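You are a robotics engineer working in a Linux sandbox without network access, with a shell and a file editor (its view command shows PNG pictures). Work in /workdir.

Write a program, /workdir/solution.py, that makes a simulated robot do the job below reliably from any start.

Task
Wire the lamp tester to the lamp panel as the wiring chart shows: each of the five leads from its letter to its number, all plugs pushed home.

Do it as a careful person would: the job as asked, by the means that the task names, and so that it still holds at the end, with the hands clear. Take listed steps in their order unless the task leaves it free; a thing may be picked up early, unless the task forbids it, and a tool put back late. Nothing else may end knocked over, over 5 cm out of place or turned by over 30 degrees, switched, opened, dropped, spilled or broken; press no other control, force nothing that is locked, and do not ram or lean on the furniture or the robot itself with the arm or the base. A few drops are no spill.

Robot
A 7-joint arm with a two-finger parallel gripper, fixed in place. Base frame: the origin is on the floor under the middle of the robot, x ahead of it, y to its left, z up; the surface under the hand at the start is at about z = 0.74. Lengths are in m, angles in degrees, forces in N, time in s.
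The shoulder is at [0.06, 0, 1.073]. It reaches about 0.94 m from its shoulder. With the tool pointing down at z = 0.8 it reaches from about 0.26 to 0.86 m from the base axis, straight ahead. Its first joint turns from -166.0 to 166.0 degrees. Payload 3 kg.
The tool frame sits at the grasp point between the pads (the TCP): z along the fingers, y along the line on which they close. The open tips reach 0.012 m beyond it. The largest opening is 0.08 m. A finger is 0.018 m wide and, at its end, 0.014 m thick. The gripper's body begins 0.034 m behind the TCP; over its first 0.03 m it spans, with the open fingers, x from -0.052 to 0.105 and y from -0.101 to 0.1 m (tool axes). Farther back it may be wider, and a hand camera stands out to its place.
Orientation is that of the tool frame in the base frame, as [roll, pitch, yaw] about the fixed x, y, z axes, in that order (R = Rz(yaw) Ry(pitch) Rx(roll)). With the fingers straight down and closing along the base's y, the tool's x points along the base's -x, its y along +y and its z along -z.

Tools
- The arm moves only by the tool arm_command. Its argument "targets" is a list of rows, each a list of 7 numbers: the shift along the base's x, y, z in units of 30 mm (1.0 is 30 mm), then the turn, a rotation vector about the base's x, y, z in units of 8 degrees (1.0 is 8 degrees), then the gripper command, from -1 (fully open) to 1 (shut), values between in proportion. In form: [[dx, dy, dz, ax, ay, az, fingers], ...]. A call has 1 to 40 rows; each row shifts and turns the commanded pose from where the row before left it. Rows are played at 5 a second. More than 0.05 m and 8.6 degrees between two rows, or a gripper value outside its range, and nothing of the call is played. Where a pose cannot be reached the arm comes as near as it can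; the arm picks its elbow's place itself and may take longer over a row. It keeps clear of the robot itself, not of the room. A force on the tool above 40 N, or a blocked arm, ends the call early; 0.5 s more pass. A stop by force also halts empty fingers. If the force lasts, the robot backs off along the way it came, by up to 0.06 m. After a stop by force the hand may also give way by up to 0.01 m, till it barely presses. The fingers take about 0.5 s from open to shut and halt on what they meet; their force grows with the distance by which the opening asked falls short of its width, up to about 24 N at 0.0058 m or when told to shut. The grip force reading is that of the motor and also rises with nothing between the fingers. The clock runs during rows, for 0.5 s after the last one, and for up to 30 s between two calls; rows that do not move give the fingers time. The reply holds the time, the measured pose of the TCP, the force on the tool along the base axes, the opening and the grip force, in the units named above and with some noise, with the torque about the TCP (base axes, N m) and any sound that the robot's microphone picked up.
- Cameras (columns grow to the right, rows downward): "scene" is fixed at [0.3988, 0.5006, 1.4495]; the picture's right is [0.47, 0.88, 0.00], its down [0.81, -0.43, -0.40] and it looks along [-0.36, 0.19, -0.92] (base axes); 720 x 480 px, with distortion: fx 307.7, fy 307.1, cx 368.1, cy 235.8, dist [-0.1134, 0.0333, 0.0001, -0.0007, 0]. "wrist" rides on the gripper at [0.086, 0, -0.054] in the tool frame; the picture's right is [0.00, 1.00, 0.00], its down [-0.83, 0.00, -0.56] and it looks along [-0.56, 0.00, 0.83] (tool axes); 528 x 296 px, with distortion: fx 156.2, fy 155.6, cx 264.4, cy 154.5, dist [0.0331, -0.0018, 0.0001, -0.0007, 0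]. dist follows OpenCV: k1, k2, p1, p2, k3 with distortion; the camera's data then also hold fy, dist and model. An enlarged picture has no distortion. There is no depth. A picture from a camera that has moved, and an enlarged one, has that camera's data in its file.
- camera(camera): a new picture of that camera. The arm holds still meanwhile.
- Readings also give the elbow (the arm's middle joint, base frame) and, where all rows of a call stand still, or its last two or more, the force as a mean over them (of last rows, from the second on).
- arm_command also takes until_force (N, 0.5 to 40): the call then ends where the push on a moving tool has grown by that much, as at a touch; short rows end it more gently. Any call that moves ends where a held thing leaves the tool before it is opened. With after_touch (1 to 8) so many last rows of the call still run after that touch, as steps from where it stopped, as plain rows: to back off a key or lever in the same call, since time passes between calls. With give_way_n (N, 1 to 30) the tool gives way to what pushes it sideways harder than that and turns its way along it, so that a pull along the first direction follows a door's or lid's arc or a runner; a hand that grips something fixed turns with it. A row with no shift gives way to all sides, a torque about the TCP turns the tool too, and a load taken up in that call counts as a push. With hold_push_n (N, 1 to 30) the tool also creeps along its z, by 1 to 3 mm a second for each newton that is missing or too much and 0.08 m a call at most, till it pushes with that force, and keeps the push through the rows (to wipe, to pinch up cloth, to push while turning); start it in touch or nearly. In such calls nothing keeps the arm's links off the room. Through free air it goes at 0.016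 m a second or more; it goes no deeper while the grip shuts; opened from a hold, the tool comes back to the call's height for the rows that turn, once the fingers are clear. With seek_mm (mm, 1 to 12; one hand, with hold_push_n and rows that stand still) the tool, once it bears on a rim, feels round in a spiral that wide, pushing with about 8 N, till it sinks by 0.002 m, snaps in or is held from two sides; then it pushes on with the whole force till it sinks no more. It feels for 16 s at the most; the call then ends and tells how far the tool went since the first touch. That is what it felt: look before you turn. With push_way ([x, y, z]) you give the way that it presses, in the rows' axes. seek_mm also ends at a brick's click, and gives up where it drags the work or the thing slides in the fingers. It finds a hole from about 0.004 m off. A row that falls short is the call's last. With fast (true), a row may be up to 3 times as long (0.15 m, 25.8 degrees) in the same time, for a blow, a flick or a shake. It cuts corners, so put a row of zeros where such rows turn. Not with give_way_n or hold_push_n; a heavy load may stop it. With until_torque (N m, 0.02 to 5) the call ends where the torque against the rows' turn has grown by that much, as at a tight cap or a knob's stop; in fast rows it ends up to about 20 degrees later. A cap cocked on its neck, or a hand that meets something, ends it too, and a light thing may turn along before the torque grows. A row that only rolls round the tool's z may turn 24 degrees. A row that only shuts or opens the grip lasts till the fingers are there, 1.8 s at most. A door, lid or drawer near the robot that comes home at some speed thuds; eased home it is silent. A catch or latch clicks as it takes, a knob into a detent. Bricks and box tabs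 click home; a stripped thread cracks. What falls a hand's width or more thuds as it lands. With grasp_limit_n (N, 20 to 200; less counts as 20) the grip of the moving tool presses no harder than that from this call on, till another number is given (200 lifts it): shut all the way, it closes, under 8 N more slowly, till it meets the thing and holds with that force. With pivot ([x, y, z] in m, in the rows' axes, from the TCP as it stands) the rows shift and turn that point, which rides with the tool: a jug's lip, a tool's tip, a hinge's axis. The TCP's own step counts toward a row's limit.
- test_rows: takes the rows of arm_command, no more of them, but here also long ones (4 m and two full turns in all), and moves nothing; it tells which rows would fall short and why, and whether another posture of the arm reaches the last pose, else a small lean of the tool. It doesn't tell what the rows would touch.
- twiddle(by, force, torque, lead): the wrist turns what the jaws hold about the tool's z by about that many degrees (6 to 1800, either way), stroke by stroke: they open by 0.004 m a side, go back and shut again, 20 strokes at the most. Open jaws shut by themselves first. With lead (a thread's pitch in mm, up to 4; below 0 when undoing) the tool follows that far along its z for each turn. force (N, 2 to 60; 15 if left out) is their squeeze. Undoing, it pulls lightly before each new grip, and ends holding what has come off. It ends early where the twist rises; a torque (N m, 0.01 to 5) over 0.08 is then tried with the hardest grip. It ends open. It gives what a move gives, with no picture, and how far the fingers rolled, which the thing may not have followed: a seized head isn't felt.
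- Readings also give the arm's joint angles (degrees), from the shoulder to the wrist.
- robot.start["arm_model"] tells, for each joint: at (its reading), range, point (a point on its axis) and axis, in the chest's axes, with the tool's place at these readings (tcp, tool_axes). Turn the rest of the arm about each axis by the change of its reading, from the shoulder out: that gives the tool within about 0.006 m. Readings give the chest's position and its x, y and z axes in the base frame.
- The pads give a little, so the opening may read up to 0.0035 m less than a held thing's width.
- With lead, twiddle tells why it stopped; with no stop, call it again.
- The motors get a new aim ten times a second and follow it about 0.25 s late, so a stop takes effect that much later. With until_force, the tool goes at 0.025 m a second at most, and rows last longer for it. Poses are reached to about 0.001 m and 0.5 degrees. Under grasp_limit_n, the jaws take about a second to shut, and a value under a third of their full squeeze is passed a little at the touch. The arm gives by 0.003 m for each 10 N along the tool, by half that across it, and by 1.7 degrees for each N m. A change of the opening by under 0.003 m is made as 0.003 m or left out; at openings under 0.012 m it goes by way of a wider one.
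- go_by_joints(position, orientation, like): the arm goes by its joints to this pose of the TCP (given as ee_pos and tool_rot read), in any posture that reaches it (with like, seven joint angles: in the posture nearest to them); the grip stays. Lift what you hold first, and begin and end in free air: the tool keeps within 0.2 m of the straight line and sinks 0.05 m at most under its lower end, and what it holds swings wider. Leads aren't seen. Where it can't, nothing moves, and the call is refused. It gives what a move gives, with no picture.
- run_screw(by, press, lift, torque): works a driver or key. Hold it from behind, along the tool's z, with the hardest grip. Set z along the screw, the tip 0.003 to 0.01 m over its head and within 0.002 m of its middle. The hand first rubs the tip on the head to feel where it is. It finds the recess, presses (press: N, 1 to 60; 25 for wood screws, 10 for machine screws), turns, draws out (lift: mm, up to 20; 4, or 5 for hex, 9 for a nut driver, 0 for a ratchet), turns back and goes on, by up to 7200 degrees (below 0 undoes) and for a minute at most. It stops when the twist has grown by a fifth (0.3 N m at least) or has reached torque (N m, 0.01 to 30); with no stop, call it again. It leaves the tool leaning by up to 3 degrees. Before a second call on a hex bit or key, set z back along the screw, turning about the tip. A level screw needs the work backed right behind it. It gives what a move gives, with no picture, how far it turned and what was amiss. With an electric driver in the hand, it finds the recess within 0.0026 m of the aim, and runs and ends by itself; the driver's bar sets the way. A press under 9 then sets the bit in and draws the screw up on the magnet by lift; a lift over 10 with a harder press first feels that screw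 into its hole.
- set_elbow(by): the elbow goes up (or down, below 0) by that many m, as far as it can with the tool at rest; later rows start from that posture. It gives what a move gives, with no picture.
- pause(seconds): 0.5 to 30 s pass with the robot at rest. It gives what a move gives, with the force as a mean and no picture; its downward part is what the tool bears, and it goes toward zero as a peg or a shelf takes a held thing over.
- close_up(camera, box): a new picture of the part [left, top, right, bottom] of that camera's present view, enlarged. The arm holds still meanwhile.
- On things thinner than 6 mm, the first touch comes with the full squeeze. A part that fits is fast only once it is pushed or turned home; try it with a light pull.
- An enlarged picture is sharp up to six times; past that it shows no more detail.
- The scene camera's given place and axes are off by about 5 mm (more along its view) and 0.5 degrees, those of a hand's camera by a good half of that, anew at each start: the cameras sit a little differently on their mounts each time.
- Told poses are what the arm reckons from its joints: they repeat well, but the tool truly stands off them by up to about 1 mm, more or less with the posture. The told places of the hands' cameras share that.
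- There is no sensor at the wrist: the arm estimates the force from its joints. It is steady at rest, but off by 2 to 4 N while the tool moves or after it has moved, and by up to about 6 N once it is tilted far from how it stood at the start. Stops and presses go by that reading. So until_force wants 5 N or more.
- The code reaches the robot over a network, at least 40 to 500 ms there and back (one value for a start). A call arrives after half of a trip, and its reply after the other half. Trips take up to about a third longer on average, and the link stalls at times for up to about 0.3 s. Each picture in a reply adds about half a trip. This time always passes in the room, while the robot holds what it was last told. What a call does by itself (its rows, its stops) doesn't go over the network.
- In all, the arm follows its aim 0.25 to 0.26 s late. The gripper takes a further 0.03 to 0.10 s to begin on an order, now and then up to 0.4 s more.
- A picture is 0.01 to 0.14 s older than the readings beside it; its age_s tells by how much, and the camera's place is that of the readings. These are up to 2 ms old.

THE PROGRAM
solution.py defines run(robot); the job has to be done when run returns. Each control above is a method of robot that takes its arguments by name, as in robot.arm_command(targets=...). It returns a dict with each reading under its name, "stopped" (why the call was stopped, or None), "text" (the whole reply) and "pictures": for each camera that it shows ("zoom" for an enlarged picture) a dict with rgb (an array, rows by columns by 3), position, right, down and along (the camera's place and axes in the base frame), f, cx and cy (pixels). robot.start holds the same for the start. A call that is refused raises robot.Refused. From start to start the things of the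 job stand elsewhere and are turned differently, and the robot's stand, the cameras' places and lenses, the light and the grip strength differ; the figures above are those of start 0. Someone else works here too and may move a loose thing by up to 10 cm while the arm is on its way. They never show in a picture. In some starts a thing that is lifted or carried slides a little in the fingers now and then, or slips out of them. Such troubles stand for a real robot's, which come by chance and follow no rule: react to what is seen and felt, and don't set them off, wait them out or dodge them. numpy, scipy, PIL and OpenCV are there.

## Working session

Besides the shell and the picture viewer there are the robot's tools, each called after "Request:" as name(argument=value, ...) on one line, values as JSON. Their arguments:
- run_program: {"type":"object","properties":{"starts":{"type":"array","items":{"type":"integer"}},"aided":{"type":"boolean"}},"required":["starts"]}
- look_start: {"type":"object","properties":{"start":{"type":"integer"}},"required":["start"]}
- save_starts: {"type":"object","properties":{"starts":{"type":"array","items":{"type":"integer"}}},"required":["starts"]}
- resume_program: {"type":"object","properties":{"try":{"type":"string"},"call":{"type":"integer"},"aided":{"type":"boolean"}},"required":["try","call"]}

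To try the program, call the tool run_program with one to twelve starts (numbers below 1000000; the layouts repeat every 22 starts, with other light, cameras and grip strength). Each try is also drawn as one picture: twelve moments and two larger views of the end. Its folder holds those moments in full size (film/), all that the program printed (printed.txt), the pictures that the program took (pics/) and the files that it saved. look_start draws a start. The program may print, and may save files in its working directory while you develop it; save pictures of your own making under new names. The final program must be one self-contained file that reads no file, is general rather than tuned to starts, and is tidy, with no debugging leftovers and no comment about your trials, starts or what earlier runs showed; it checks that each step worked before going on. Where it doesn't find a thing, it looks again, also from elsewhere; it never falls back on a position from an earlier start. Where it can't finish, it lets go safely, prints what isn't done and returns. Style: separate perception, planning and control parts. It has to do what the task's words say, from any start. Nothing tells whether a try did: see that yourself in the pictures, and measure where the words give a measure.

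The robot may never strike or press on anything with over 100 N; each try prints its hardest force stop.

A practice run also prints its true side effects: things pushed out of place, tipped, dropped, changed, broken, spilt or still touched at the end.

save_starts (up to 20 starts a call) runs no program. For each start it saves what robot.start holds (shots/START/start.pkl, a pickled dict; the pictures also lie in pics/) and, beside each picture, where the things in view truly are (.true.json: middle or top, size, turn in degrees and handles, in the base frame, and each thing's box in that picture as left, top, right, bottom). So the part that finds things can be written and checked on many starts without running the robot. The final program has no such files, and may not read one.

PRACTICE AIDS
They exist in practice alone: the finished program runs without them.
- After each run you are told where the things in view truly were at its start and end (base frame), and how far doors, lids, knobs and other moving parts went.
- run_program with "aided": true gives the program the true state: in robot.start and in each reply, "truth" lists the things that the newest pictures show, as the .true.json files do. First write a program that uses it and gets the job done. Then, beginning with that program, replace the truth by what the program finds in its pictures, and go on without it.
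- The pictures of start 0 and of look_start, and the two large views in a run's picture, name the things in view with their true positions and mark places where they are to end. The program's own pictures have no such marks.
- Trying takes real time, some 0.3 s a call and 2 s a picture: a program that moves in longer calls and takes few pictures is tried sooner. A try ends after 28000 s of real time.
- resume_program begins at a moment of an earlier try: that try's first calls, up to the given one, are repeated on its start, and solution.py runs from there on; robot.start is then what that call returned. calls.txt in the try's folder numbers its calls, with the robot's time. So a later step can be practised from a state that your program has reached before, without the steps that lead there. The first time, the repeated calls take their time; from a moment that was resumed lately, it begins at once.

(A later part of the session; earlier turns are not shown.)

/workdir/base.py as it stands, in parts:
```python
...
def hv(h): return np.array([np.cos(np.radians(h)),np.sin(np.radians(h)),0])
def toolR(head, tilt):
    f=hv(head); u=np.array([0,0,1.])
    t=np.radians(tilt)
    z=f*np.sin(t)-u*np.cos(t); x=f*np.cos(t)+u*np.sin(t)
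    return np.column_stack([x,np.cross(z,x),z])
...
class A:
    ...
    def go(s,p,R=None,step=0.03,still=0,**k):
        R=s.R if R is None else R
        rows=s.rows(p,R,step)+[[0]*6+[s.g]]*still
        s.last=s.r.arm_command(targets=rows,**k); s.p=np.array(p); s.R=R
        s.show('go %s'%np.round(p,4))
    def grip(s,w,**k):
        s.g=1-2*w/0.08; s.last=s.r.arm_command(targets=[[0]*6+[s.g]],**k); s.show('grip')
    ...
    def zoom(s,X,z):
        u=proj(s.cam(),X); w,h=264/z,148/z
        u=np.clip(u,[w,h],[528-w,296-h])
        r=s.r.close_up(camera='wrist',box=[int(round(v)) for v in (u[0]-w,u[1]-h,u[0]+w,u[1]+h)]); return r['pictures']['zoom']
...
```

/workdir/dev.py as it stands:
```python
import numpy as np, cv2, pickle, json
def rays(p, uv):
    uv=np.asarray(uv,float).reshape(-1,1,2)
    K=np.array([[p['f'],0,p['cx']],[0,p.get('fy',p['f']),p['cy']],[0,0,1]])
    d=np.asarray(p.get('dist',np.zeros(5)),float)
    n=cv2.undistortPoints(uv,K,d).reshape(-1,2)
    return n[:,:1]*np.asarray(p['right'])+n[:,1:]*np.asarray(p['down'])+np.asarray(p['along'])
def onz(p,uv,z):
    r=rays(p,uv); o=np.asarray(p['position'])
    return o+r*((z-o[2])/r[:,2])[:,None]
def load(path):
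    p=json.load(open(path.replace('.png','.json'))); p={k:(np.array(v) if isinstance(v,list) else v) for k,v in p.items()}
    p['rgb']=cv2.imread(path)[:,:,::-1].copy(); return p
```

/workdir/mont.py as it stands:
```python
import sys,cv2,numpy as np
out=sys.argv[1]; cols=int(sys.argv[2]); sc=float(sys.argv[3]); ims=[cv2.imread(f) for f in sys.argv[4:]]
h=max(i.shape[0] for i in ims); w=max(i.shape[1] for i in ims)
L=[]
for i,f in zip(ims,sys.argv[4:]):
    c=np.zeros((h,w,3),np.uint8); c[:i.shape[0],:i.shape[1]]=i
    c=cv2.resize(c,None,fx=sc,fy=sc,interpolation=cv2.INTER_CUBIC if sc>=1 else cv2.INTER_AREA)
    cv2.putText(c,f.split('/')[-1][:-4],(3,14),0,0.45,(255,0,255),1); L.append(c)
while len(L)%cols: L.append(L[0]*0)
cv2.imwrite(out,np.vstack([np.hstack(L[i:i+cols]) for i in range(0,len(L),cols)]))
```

View /workdir/v/a.png

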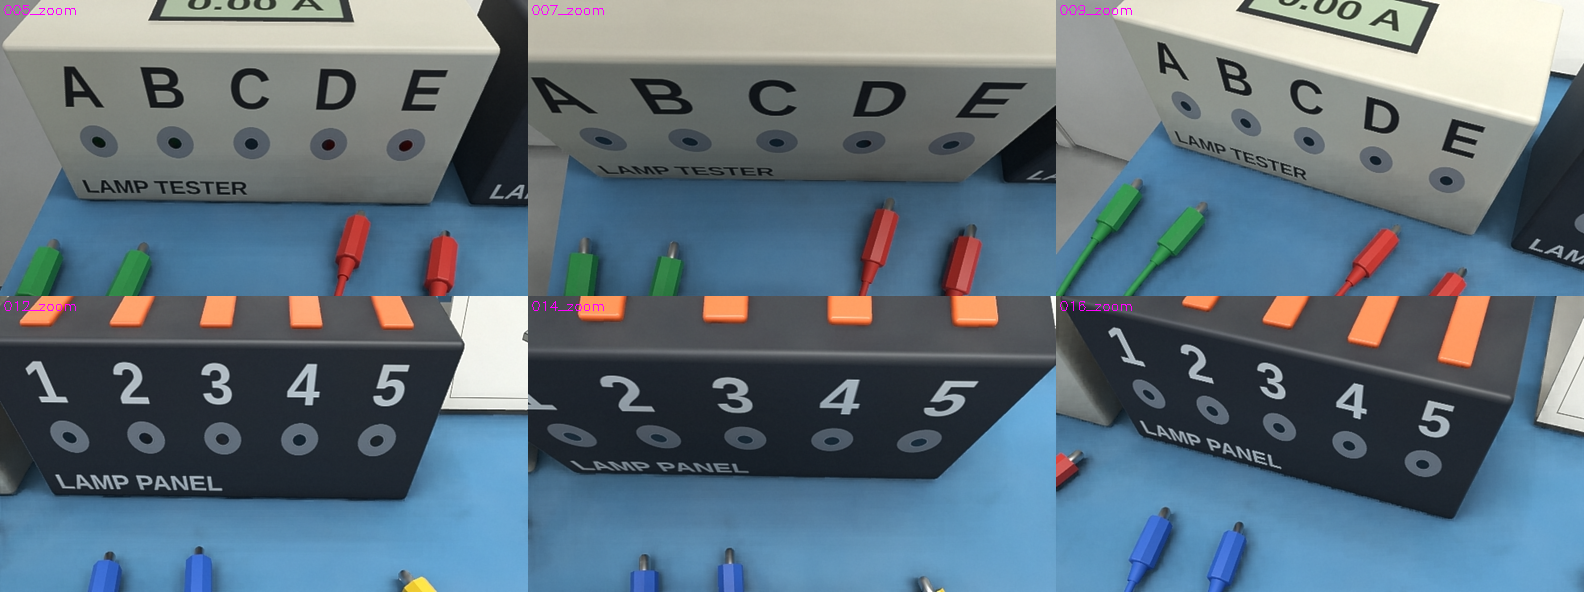

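View /workdir/v/b.png

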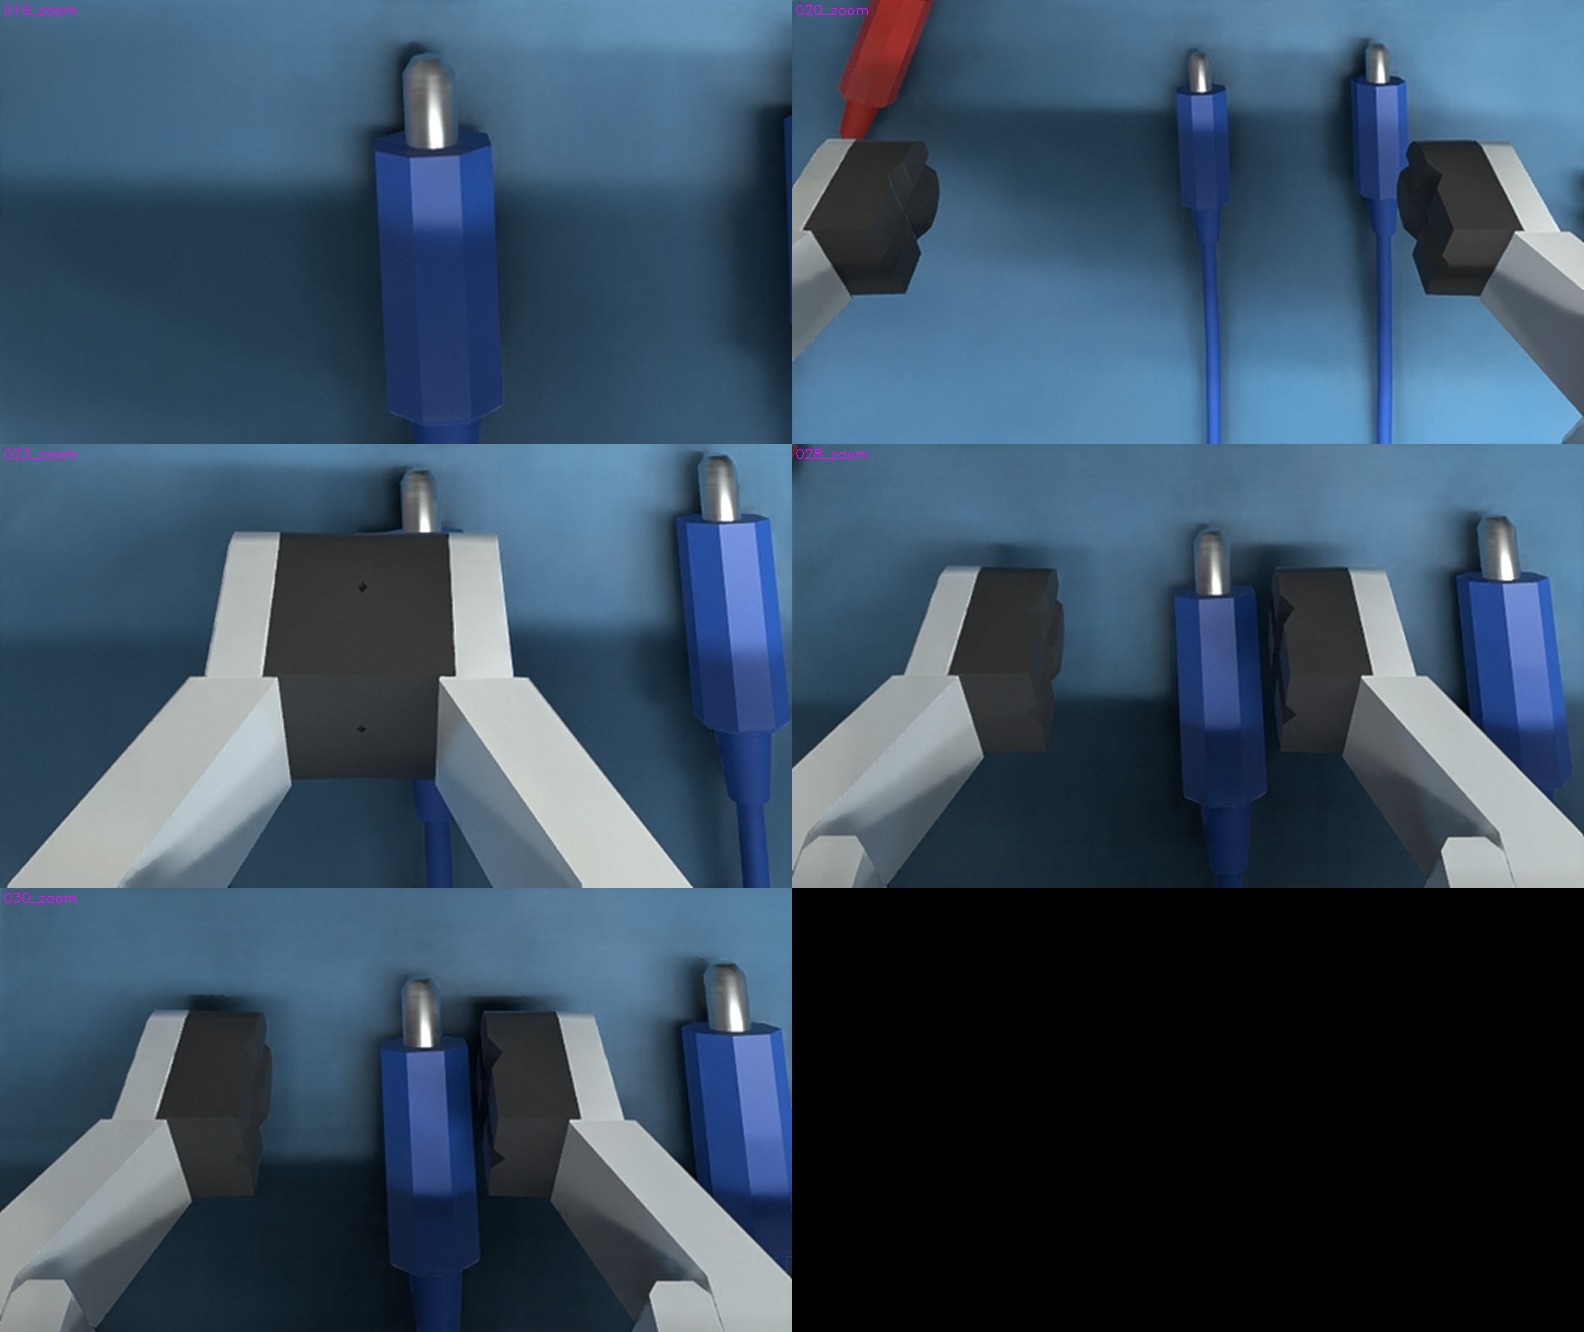

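View /workdir/v/c.png

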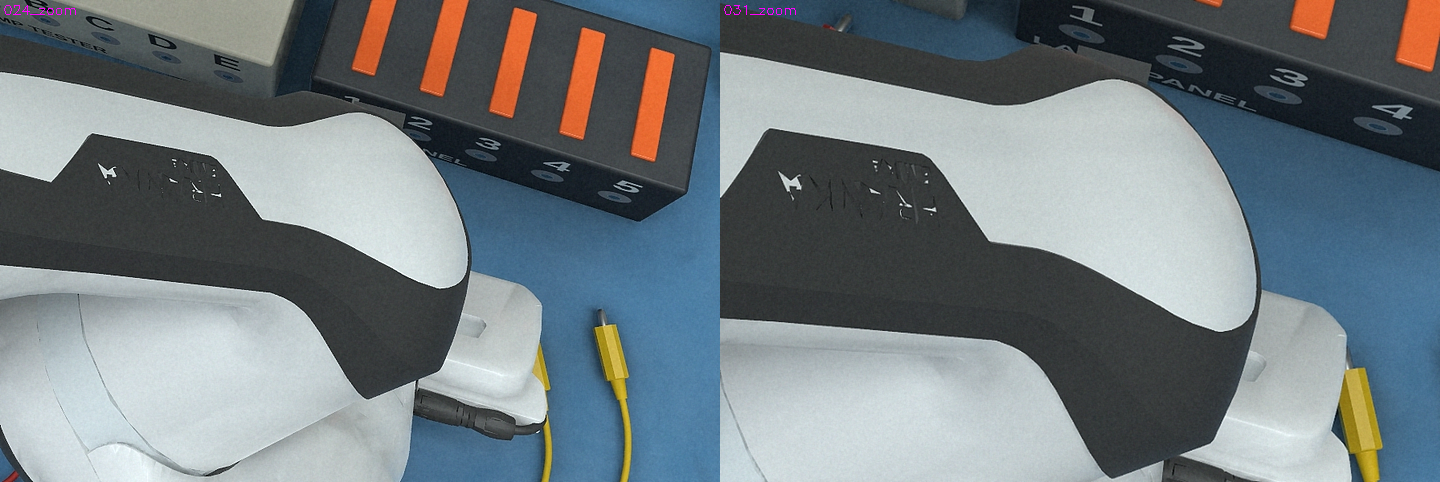

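```bash
cd /workdir; cat > t1.py <<'EOF'
from dev import *
from scipy.optimize import least_squares
from scipy.spatial.transform import Rotation as Rot
P='runs/005_start0/pics/'
pts={'005':[(98,142),(174,143),(251,144),(328,145),(405,146)],'007':[(75,140),(161,141),(248,142),(335,143),(423,144)],'009':[(129,105),(189,123),(252,141),(319,160),(390,181)],
'012':[(69,141),(145,142),(222,143),(299,144),(376,144)],'014':[(44,140),(130,141),(217,143),(304,144),(391,146)],'016':[(92,97),(156,114),(223,131),(293,149),(366,167)]}
obs=[]
for k,v in pts.items():
    p=load(P+k+'_zoom.png'); box=0 if int(k)<10 else 1
    g=p['rgb'].astype(float)
    for i,(u,w) in enumerate(v):
        sub=g[w-22:w+23,u-30:u+31]
        ch=sub[...,0] if box==0 else -sub[...,1]
        bg=np.median(np.r_[ch[:,0],ch[:,-1]]); ring=np.median(ch[20:25,[18,19,41,42]])
        m=(ch<(bg+ring)/2).astype(np.uint8)
        cs,_=cv2.findContours(m,cv2.RETR_EXTERNAL,cv2.CHAIN_APPROX_NONE); c=max(cs,key=cv2.contourArea)
        e=cv2.fitEllipse(c); obs.append((p,box,i,np.array(e[0])+[u-30,w-22],c[:,0]+[u-30,w-22]))
def cam(p,x):
    R=np.column_stack([p['right'],p['down'],p['along']])
    return p['position']+R@x[:3], R@Rot.from_rotvec(x[3:6]).as_matrix()
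def res(x,free):
    out=[]
    for p,b,i,uv,c in obs:
        o,R=cam(p,x); cx,cy,cz,h,pitch=x[6+5*b:11+5*b]
        X=np.array([cx,cy,cz])+(i-2)*pitch*np.array([np.sin(h),-np.cos(h),0]); n=np.array([np.cos(h),np.sin(h),0])
        d=np.c_[(c[:,0]-p['cx'])/p['f'],(c[:,1]-p['cy'])/p['f'],np.ones(len(c))]@R.T
        Q=o+d*(((X-o)@n)/(d@n))[:,None]
        out+=list((np.linalg.norm(Q-X,axis=1)-x[16+b])*1000/0.15/np.sqrt(len(c))*2)
    return np.r_[out,x[:3]/free,x[3:6]/(free*1.7)]
for free in (1e-6,0.003,0.03):
    r=least_squares(res,np.r_[np.zeros(6),0.163,0.523,0.78,2.37,0.04,0.333,0.693,0.78,2.37,0.04,.01,.01],args=(free,),x_scale=1e-3)
    print(np.round(r.x,4),r.cost,np.degrees(r.x[[9,14]]))
    print(' sd',np.round(np.sqrt(np.diag(np.linalg.inv(r.jac.T@r.jac))),5))
EOF
python3 t1.py; cat runs/005_start0/printed.txt | grep -v mean | cut -c1-200 | head -12
```

```text
[0.     0.     0.     0.     0.     0.     0.1579 0.5182 0.781  2.3543
 0.0382 0.3172 0.6784 0.7805 2.3545 0.0384 0.0088 0.0089] 484.85448136809174 [134.88937959 134.90461024]
 sd [0.0e+00 0.0e+00 0.0e+00 0.0e+00 0.0e+00 0.0e+00 5.0e-05 4.0e-05 7.0e-05
 3.7e-04 3.0e-05 6.0e-05 3.0e-05 7.0e-05 3.6e-04 3.0e-05 2.0e-05 2.0e-05]
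[ 4.2000e-03 -2.0000e-04  1.1000e-03 -5.4000e-03 -1.2000e-03 -4.1000e-03
  1.6100e-01  5.2060e-01  7.8010e-01  2.3588e+00  3.8000e-02  3.2030e-01
  6.8090e-01  7.7940e-01  2.3591e+00  3.8200e-02  8.8000e-03  8.9000e-03] 103.67567348696409 [135.1485252  135.16663753]
 sd [3.30e-04 3.70e-04 5.10e-04 1.61e-03 7.20e-04 1.28e-03 2.00e-04 3.00e-04
 2.80e-04 1.52e-03 9.00e-05 2.10e-04 3.10e-04 2.80e-04 1.51e-03 9.00e-05
 3.00e-05 3.00e-05]
[ 4.3000e-03 -3.0000e-04  1.3000e-03 -6.3000e-03 -1.3000e-03 -4.2000e-03
  1.6110e-01  5.2070e-01  7.8000e-01  2.3590e+00  3.8000e-02  3.2040e-01
  6.8100e-01  7.7930e-01  2.3593e+00  3.8200e-02  8.8000e-03  8.9000e-03] 101.59556802213235 [135.16021561 135.17783477]
 sd [3.50e-04 3.90e-04 5.30e-04 1.73e-03 7.30e-04 1.34e-03 2.10e-04 3.10e-04
 3.00e-04 1.57e-03 1.00e-04 2.20e-04 3.30e-04 3.00e-04 1.57e-03 1.00e-04
 3.00e-05 3.00e-05]
go [0.3  0.45 1.08] t 2.8 [0.2999, 0.45, 1.0796] [-180.0, 0.0, -180.0] F [-0.2, 0.7, 1.4] T [-0.3, -0.05, 0.0] w 0.08 0.0 J [48.1, -6.9, 13.4, 125.1, 1.8, 61.7, 60.5] stop None
go [0.3  0.45 1.08] t 4.8 [0.3, 0.4503, 1.0803] [179.8, -34.0, 136.0] F [0.0, 0.7, -1.6] T [0.11, 0.11, 0.13] w 0.08 0.0 J [44.4, -8.1, 7.4, 129.8, 40.6, 61.2, 74.6] stop None
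go [0.2709 0.4188 0.8   ] t 7.8 [0.2707, 0.4189, 0.8] [-179.9, -70.1, 136.0] F [-0.3, 1.7, -2.2] T [0.06, 0.26, 0.25] w 0.08 0.1 J [38.6, 32.3, 3.8, 131.8, 79.5, 70.1, 17.1] stop None
go [0.2349 0.4535 0.81  ] t 9.8 [0.2351, 0.4536, 0.81] [-179.8, -44.9, 135.7] F [0.4, 0.8, -2.0] T [-0.01, 0.25, 0.19] w 0.08 0.1 J [52.7, 22.0, 6.9, 136.4, 79.2, 41.8, 32.0] stop None
go [0.3126 0.462  0.84  ] t 11.8 [0.3119, 0.4624, 0.8399] [-179.7, -59.8, 155.8] F [-0.2, 0.0, -2.8] T [0.1, 0.32, 0.33] w 0.08 0.1 J [44.5, 33.1, 0.7, 115.1, 56.5, 74.4, 31.0] stop None
go [0.4409 0.5888 0.8   ] t 14.4 [0.4401, 0.5889, 0.7998] [179.9, -70.0, 136.1] F [0.5, 0.2, -2.6] T [0.14, 0.49, 0.19] w 0.08 0.1 J [38.8, 59.1, 5.4, 79.8, 70.1, 74.6, 43.2] stop None
go [0.4049 0.6235 0.81  ] t 16.4 [0.4047, 0.6238, 0.8104] [-179.9, -44.8, 136.0] F [-1.1, 0.7, -2.5] T [-0.08, 0.12, 0.18] w 0.08 0.0 J [55.1, 50.0, -2.9, 86.3, 60.6, 56.4, 55.9] stop None
go [0.4826 0.632  0.84  ] t 18.3 [0.4718, 0.6308, 0.8358] [-179.4, -57.9, 153.0] F [-0.4, -0.6, -2.6] T [-0.06, 0.25, 0.14] w 0.08 0.1 J [43.3, 80.6, 1.5, 30.6, 51.6, 94.1, 62.1] stop None
    ['out of reach, approached as far as the arm can: row 4 (row 4: the arm is stretched; short by 0.011 m and 3.0 degrees)']
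go [0.332 0.594 0.806] t 21.0 [0.3215, 0.5927, 0.8019] [179.1, -32.0, 138.2] F [0.3, -0.3, -2.0] T [0.08, 0.09, 0.17] w 0.08 0.1 J [66.5, 39.3, -5.4, 105.3, 57.6, 41.6, 58.0] stop None
go [0.332 0.594 0.796] t 22.7 [0.3215, 0.5936, 0.7923] [179.6, -42.9, 137.9] F [1.0, 0.4, -2.3] T [-0.04, 0.23, 0.25] w 0.08 0.1 J [59.3, 42.0, -0.5, 103.5, 65.9, 47.3, 48.6] stop None
grip t 24.0 [0.3214, 0.5935, 0.7922] [179.6, -42.9, 137.9] F [0.9, 0.5, -2.4] T [-0.04, 0.23, 0.25] w 0.0 17.5 J [59.3, 42.0, -0.5, 103.5, 65.9, 47.3, 48.7] stop None
```

```bash
cd /workdir; cat > t2.py <<'EOF'
from dev import *
from scipy.spatial.transform import Rotation as Rot
np.set_printoptions(suppress=True,precision=4)
P='runs/005_start0/pics/'
def fix(p,x=np.array([.0043,-.0003,.0013,-.0063,-.0013,-.0042])):
    R=np.column_stack([p['right'],p['down'],p['along']]); q=dict(p)
    q['position']=p['position']+R@x[:3]; R=R@Rot.from_rotvec(x[3:]).as_matrix(); q['right'],q['down'],q['along']=R.T; return q
def rect(p,c,h,z,w,l,res):
    f=np.array([np.cos(np.radians(h)),np.sin(np.radians(h)),0]); r=np.array([f[1],-f[0],0])
    a,b=np.meshgrid(np.arange(-w/2,w/2,res),np.arange(l/2,-l/2,-res))
    X=np.array([c[0],c[1],z])+a[...,None]*r+b[...,None]*f-p['position']
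    d=X@p['along']; u=p['cx']+p['f']*(X@p['right'])/d; v=p['cy']+p['f']*(X@p['down'])/d
    return cv2.remap(p['rgb'],u.astype(np.float32),v.astype(np.float32),cv2.INTER_CUBIC)
if __name__=='__main__':
    L=[]
    for k in ('019','020','028','030'):
        im=rect(fix(load(P+k+'_zoom.png')),(0.332,0.594),140,0.746,0.036,0.07,0.0001)[:,:,::-1].copy()
        for y in range(0,700,50): cv2.line(im,(0,y),(25,y),(0,255,255),1); cv2.putText(im,str((350-y)//10),(28,y+4),0,0.4,(0,255,255),1)
        for x in range(30,360,50): cv2.line(im,(x,0),(x,15),(0,255,255),1)
        L.append(im)
    cv2.imwrite('v/a.png',np.hstack(L))
    # box front rectified
    p=fix(load(P+'005_zoom.png')); n=np.array([np.cos(2.359),np.sin(2.359),0]); c=np.array([.1611,.5207,.78]); r=np.array([n[1],-n[0],0])
    for uv in [(3,45),(500,50),(78,199),(432,203),(251,144),(251,69),(251,109)]:
        d=rays(p,[uv])[0]; X=p['position']+d*((c-p['position'])@n)/(d@n); print(uv,(X-c)@r,X[2])
    p=fix(load('runs/004_start0/pics/010_zoom.png'))
    for uv in [(64,657),(109,555),(480,559),(487,661),(192,624),(205,577),(373,578),(372,626),(521,560),(535,660),(558,565),(583,565),(575,643),(602,643),(702,566),(728,566),(736,644),(763,644)]:
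        X=onz(p,[(uv[0]/1.5,(uv[1]-444)/1.5)],0.83)[0]; print(uv,round((X-c)@r,4),round((X-c)@n,4))
EOF
python3 t2.py
```

```text
(3, 45) -0.09997777214341741 0.8245494177830537
(500, 50) 0.10097469900941917 0.8242494694265896
(78, 199) -0.10133840720988885 0.7417074195172846
(432, 203) 0.10222133960913124 0.7423253424866272
(251, 144) -0.00014148317312924843 0.779610256883571
(251, 69) 0.0008269716343653621 0.8159295100784029
(251, 109) 0.0003501725789500849 0.7980484634021178
(64, 657) -0.0941 -0.0081
(109, 555) -0.0951 0.0707
(480, 559) 0.1009 0.07
(487, 661) 0.0999 -0.0076
(192, 624) -0.0398 0.0158
(205, 577) -0.0406 0.0525
(373, 578) 0.0455 0.053
(372, 626) 0.0465 0.0158
(521, 560) 0.1223 0.0695
(535, 660) 0.1218 -0.0066
(558, 565) 0.1411 0.0654
(583, 565) 0.154 0.0656
(575, 643) 0.1416 0.0052
(602, 643) 0.1541 0.0054
(702, 566) 0.2153 0.0657
(728, 566) 0.2287 0.0659
(736, 644) 0.2161 0.0057
(763, 644) 0.2286 0.0059
```

View /workdir/v/a.png

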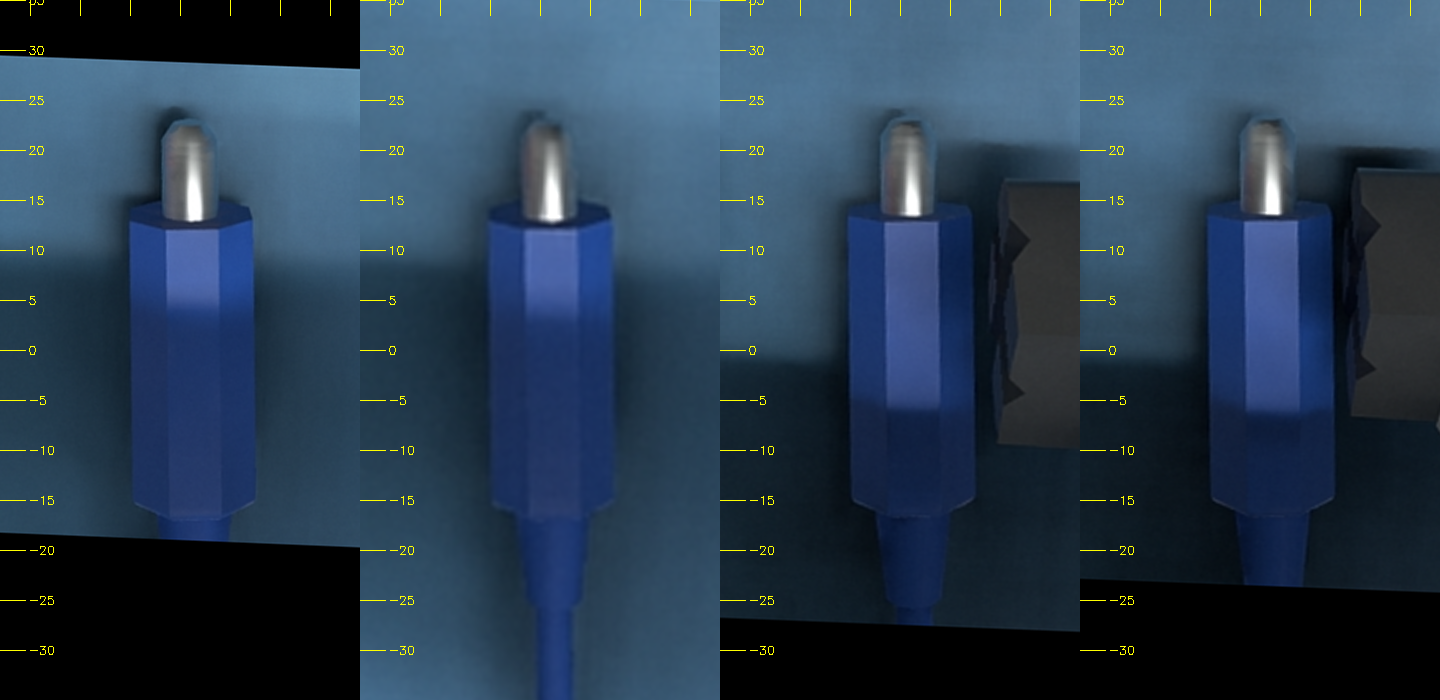

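```bash
cd /workdir; cat base.py > solution.py; cat >> solution.py <<'EOF'
def truth(robot,name):
    r=robot.camera(camera='wrist')
    return [t for t in r['truth'] if t['name']==name]
def run(robot):
    a=A(robot); H=135.16; T=35
    f=hv(H); r=hv(H-90); U=np.array([0,0,1.])
    c=np.array([0.1611,0.5207,0.78]); c2=np.array([0.3204,0.681,0.78])
    a.go([0.3,0.45,1.08],a.R)
    a.go([0.3,0.45,0.95],toolR(136,34))
    for P,h,S in [((0.360,0.628),140,c2+r*0.076),((0.332,0.594),140,c+r*0.038)]:
        t=truth(robot,'blue plug'); print(t)
        t=min([x for x in t if x['centre'][2]<0.76],key=lambda x:np.linalg.norm(np.array(x['centre'][:2])-P)); P=t['centre']; h=t['yaw']-90
        G=np.array([P[0],P[1],0.7558])-hv(h)*0.006
        a.grip(0.024)
        a.go(G+U*0.04,toolR(h,T)); a.go(G,step=0.01,still=2); a.zoom(a.p-U*0.01,3)
        a.grip(0); a.zoom(a.p-U*0.01,3)
        a.go(G+U*0.06,step=0.015); a.zoom(a.p-U*0.01,3)
        I=S+U*0.0098-f*0.020
        a.go(I-f*0.03+U*0.03,toolR(H,T),step=0.02); a.go(I-f*0.02,still=2,step=0.01); a.zoom(a.p+f*0.015-U*0.01,3)
        print(truth(robot,'blue plug'))
        for d in (12,10,8,6,4,2,0,-1,-2,-3,-4):
            a.go(I-f*d/1000,still=3); 
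            print('   DEPTH',d,np.round((np.array(a.last['ee_pos'])-I)@np.array([f,r,U]).T*1000,1),np.round(np.array(a.last['ft_force'])@np.array([f,r,U]).T,1))
            if d in (10,4,0,-4): a.zoom(a.p+f*0.015-U*0.01,3)
            if np.array(a.last['ft_force'])@f<-28: break
        a.go(I,still=2)
        a.grip(0.024); a.zoom(a.p+f*0.015-U*0.01,3)
        a.go(a.p+U*0.04-f*0.02,step=0.015);  a.zoom(S,4)
        print(truth(robot,'blue plug'))
        a.go([0.3,0.5,0.95],toolR(136,45))
    a.zoom((c+c2)/2-f*0.1,1.5)
EOF
```

```text
(no output)
```

Request:
run_program(starts=[0], aided=true)

```text
start 0: the program ran to its end; ended at 76 s after 73 calls; force stops 0; side effects: none; picture: runs/006_start0/film.png
truly, at the start (base frame, m): green lead middle [0.232, 0.332, 0.743]; green plug middle [0.131, 0.408, 0.746], turned -135.0 degrees; green plug middle [0.163, 0.438, 0.746], turned -144.0 degrees; white lead middle [0.312, 0.333, 0.743]; white plug middle [0.229, 0.43, 0.746], turned -149.0 degrees; white plug middle [0.277, 0.455, 0.746], turned -151.0 degrees; red lead middle [0.298, 0.432, 0.743]; red plug middle [0.222, 0.534, 0.746], turned -153.0 degrees; red plug middle [0.261, 0.554, 0.746], turned -154.0 degrees; blue lead middle [0.442, 0.532, 0.743]; blue plug middle [0.332, 0.594, 0.746], turned -130.0 degrees; blue plug middle [0.36, 0.628, 0.746], turned -130.0 degrees; yellow lead middle [0.53, 0.599, 0.743]; yellow plug middle [0.429, 0.655, 0.746], turned -109.0 degrees; yellow plug middle [0.443, 0.696, 0.746], turned -109.0 degrees; wiring chart middle [0.065, 0.788, 0.873], turned 50.0 degrees
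truly, at the end (base frame, m): green lead middle [0.232, 0.332, 0.743]; green plug middle [0.131, 0.408, 0.746], turned -135.0 degrees; green plug middle [0.163, 0.438, 0.746], turned -144.0 degrees; white lead middle [0.312, 0.333, 0.743]; white plug middle [0.229, 0.43, 0.746], turned -149.0 degrees; white plug middle [0.277, 0.455, 0.746], turned -151.0 degrees; red lead middle [0.298, 0.432, 0.743]; red plug middle [0.222, 0.534, 0.746], turned -153.0 degrees; red plug middle [0.261, 0.554, 0.746], turned -154.0 degrees; blue lead middle [0.364, 0.556, 0.759]; blue plug middle [0.197, 0.538, 0.78], turned -135.0 degrees; blue plug middle [0.387, 0.721, 0.779], turned -136.0 degrees; yellow lead middle [0.53, 0.599, 0.743]; yellow plug middle [0.429, 0.655, 0.746], turned -109.0 degrees; yellow plug middle [0.443, 0.696, 0.746], turned -109.0 degrees; wiring chart middle [0.065, 0.788, 0.873], turned 50.0 degrees
.2052, 0.5297, 0.79] [-179.8, -34.5, 134.7] F [6.6, -6.8, -3.2] T [-0.14, -0.13, 0.23] w 0.0113 24.0 J [49.7, 31.0, 22.4, 127.3, 66.0, 22.2, 51.2] stop None
    ['mean force: [6.64, -6.89, -3.12]']
   DEPTH 0 [-4.9 -0.5  0.2] [-9.5 -0.2 -3.2]
go [0.2014 0.5342 0.7898] t 65.7 [0.2047, 0.5303, 0.7902] [-179.8, -34.5, 134.8] F [7.2, -10.4, -0.6] T [-0.08, -0.05, 0.31] w 0.0113 24.4 J [49.7, 31.1, 22.3, 127.2, 65.9, 22.3, 51.2] stop None
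    ['mean force: [7.1, -10.29, -0.5]']
   DEPTH -1 [-4.1 -0.4  0.4] [-12.4  -2.3  -0.6]
go [0.2007 0.535  0.7898] t 67.2 [0.2047, 0.5304, 0.7902] [-179.8, -34.5, 134.8] F [7.1, -10.2, -0.6] T [-0.08, -0.05, 0.31] w 0.0113 24.0 J [49.7, 31.1, 22.3, 127.2, 65.9, 22.3, 51.2] stop None
    ['mean force: [7.16, -10.23, -0.53]']
   DEPTH -2 [-4.1 -0.4  0.4] [-12.2  -2.2  -0.6]
go [0.1999 0.5357 0.7898] t 68.6 [0.2043, 0.5307, 0.7903] [-179.8, -34.4, 134.7] F [8.7, -11.7, -2.3] T [-0.17, -0.12, 0.33] w 0.0113 24.1 J [49.9, 31.1, 22.3, 127.2, 65.7, 22.2, 51.6] stop None
    ['mean force: [8.71, -11.76, -2.39]']
   DEPTH -3 [-3.6 -0.4  0.5] [-14.4  -2.2  -2.3]
go [0.1992 0.5364 0.7898] t 70.0 [0.2017, 0.5335, 0.7899] [-179.9, -34.6, 134.8] F [6.0, -7.8, -3.1] T [-0.09, 0.02, 0.28] w 0.0113 23.7 J [50.0, 31.3, 22.6, 126.8, 66.1, 22.0, 51.4] stop None
    ['mean force: [5.93, -7.75, -3.03]', 'heard: snap']
   DEPTH -4 [ 0.2 -0.3  0.1] [-9.8 -1.3 -3.1]
go [0.2021 0.5335 0.7898] t 71.4 [0.2018, 0.5335, 0.7899] [-179.9, -34.7, 135.0] F [1.3, -0.4, -5.8] T [-0.06, 0.01, 0.21] w 0.0113 24.2 J [49.9, 31.3, 22.6, 126.8, 66.1, 22.1, 51.1] stop None
    ['mean force: [1.53, -0.3, -5.8]']
grip t 72.4 [0.2008, 0.5333, 0.7905] [-179.9, -34.7, 135.0] F [-0.4, 0.8, -2.0] T [0.02, 0.02, 0.2] w 0.0243 0.0 J [49.9, 31.2, 22.7, 127.0, 66.2, 22.1, 51.1] stop None
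    ['mean force: [0.32, 0.06, -3.05]']
go [0.2163 0.5194 0.8298] t 73.8 [0.2153, 0.5186, 0.8301] [-179.9, -34.7, 134.9] F [-0.3, -0.2, -1.5] T [-0.1, 0.23, 0.14] w 0.0243 0.1 J [48.4, 23.8, 21.4, 130.8, 62.9, 26.5, 54.9] stop None
[{'name': 'blue plug', 'centre': [0.197, 0.538, 0.78], 'size': [0.012, 0.012, 0.048], 'yaw': -135.0, 'tilt': 90, 'foot_top_z': [0.774, 0.787]}, {'name': 'blue plug', 'centre': [0.387, 0.721, 0.779], 'size': [0.012, 0.012, 0.048], 'yaw': -136.0, 'tilt': 93, 'foot_top_z': [0.771, 0.786]}]
go [0.3  0.5  0.95] t 75.8 [0.2988, 0.4993, 0.9507] [-179.7, -44.7, 135.9] F [-0.5, 0.6, -1.9] T [-0.19, 0.04, 0.0] w 0.0243 0.0 J [37.7, 11.6, 17.1, 127.7, 57.4, 50.8, 56.6] stop None
```

```bash
cd /workdir; R=runs/006_start0; grep -E "DEPTH|heard|name|grip" $R/printed.txt | cut -c1-330; F=($(ls $R/pics/*zoom.png)); echo ${#F[@]}; python3 mont.py v/a.png 3 1 ${F[@]:0:10};  python3 mont.py v/b.png 3 1 ${F[@]:10}
```

```text
[{'name': 'blue plug', 'centre': [0.332, 0.594, 0.746], 'size': [0.012, 0.012, 0.048], 'yaw': -130.0, 'tilt': 90, 'foot_top_z': [0.74, 0.752]}, {'name': 'blue plug', 'centre': [0.36, 0.628, 0.746], 'size': [0.012, 0.012, 0.048], 'yaw': -130.0, 'tilt': 90, 'foot_top_z': [0.74, 0.752]}]
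grip t 6.3 [0.3, 0.4499, 0.9495] [179.9, -33.8, 136.0] F [-0.2, 0.8, -1.8] T [0.04, 0.02, 0.23] w 0.0239 0.0 J [44.3, 4.0, 9.9, 135.5, 48.3, 46.4, 62.2] stop None
grip t 11.9 [0.3641, 0.6235, 0.7557] [-179.9, -35.1, 139.9] F [0.9, 0.7, -2.0] T [0.02, 0.19, 0.37] w 0.0114 23.9 J [50.8, 52.7, 9.1, 89.9, 43.4, 42.5, 62.3] stop None
[{'name': 'blue plug', 'centre': [0.332, 0.594, 0.746], 'size': [0.012, 0.012, 0.048], 'yaw': -130.0, 'tilt': 90, 'foot_top_z': [0.74, 0.752]}, {'name': 'blue plug', 'centre': [0.398, 0.711, 0.78], 'size': [0.012, 0.012, 0.048], 'yaw': -135.0, 'tilt': 90, 'foot_top_z': [0.773, 0.786]}]
   DEPTH 12 [-12.4  -0.6  -0.1] [-0.8  0.1 -1.2]
   DEPTH 10 [-10.2   0.   -0.2] [-0.1  0.1 -1.7]
   DEPTH 8 [-8.8 -0.1 -0.1] [-2.   1.7 -1.8]
   DEPTH 6 [-7.9  0.  -0.1] [-4.2 -0.6 -0.9]
   DEPTH 4 [-7.2  0.  -0.1] [-6.6 -1.1 -0.5]
   DEPTH 2 [-6.2 -0.1 -0.2] [-8.1 -0.9 -1.2]
   DEPTH 0 [-5.4  0.2 -0. ] [-11.2  -3.1  -0.5]
   DEPTH -1 [-5.2  0.2 -0.1] [-12.   -3.9  -0.6]
   DEPTH -2 [-4.8  0.2 -0. ] [-13.4  -3.6  -0.4]
   DEPTH -3 [-4.7  0.2 -0.1] [-13.8  -3.9  -0.4]
   DEPTH -4 [-4.3  0.2 -0. ] [-15.2  -3.5  -0.5]
grip t 37.2 [0.3914, 0.7177, 0.7897] [-179.7, -34.6, 135.0] F [0.5, 0.2, -1.7] T [0.14, -0.04, 0.14] w 0.0243 0.1 J [55.7, 64.9, 6.5, 62.2, 36.8, 51.2, 79.8] stop None
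[{'name': 'blue plug', 'centre': [0.332, 0.594, 0.746], 'size': [0.012, 0.012, 0.048], 'yaw': -129.0, 'tilt': 90, 'foot_top_z': [0.74, 0.752]}, {'name': 'blue plug', 'centre': [0.387, 0.721, 0.779], 'size': [0.012, 0.012, 0.048], 'yaw': -136.0, 'tilt': 93, 'foot_top_z': [0.771, 0.786]}]
[{'name': 'blue plug', 'centre': [0.332, 0.594, 0.746], 'size': [0.012, 0.012, 0.048], 'yaw': -129.0, 'tilt': 90, 'foot_top_z': [0.74, 0.752]}, {'name': 'blue plug', 'centre': [0.387, 0.721, 0.779], 'size': [0.012, 0.012, 0.048], 'yaw': -136.0, 'tilt': 93, 'foot_top_z': [0.771, 0.786]}]
grip t 42.4 [0.2996, 0.4996, 0.9502] [180.0, -44.6, 136.1] F [0.2, 0.4, -3.4] T [0.17, 0.21, 0.16] w 0.0243 0.1 J [39.3, 11.6, 15.5, 127.7, 57.7, 50.8, 56.2] stop None
grip t 47.6 [0.3361, 0.5896, 0.756] [-179.9, -34.7, 140.8] F [0.6, 0.6, -1.0] T [0.16, -0.04, 0.24] w 0.0114 24.1 J [49.3, 47.1, 11.4, 100.8, 45.6, 38.1, 58.1] stop None
[{'name': 'blue plug', 'centre': [0.211, 0.524, 0.781], 'size': [0.012, 0.012, 0.048], 'yaw': -135.0, 'tilt': 90, 'foot_top_z': [0.774, 0.787]}, {'name': 'blue plug', 'centre': [0.387, 0.721, 0.779], 'size': [0.012, 0.012, 0.048], 'yaw': -136.0, 'tilt': 93, 'foot_top_z': [0.771, 0.786]}]
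   DEPTH 12 [-11.9  -1.1   0.6] [-0.1  1.1 -1.5]
   DEPTH 10 [-9.6 -0.7  0.5] [-0.1  1.1 -0.4]
   DEPTH 8 [-8.2 -0.6  0.3] [-2.6  0.1 -2.2]
   DEPTH 6 [-7.5 -0.6  0.4] [-3.9 -0.4 -3.1]
   DEPTH 4 [-6.5 -0.7  0.1] [-6.3 -0.9 -1.2]
   DEPTH 2 [-5.5 -0.5  0.1] [-7.5 -0.  -3.9]
   DEPTH 0 [-4.9 -0.5  0.2] [-9.5 -0.2 -3.2]
   DEPTH -1 [-4.1 -0.4  0.4] [-12.4  -2.3  -0.6]
   DEPTH -2 [-4.1 -0.4  0.4] [-12.2  -2.2  -0.6]
   DEPTH -3 [-3.6 -0.4  0.5] [-14.4  -2.2  -2.3]
    ['mean force: [5.93, -7.75, -3.03]', 'heard: snap']
   DEPTH -4 [ 0.2 -0.3  0.1] [-9.8 -1.3 -3.1]
grip t 72.4 [0.2008, 0.5333, 0.7905] [-179.9, -34.7, 135.0] F [-0.4, 0.8, -2.0] T [0.02, 0.02, 0.2] w 0.0243 0.0 J [49.9, 31.2, 22.7, 127.0, 66.2, 22.1, 51.1] stop None
[{'name': 'blue plug', 'centre': [0.197, 0.538, 0.78], 'size': [0.012, 0.012, 0.048], 'yaw': -135.0, 'tilt': 90, 'foot_top_z': [0.774, 0.787]}, {'name': 'blue plug', 'centre': [0.387, 0.721, 0.779], 'size': [0.012, 0.012, 0.048], 'yaw': -136.0, 'tilt': 93, 'foot_top_z': [0.771, 0.786]}]
21
```

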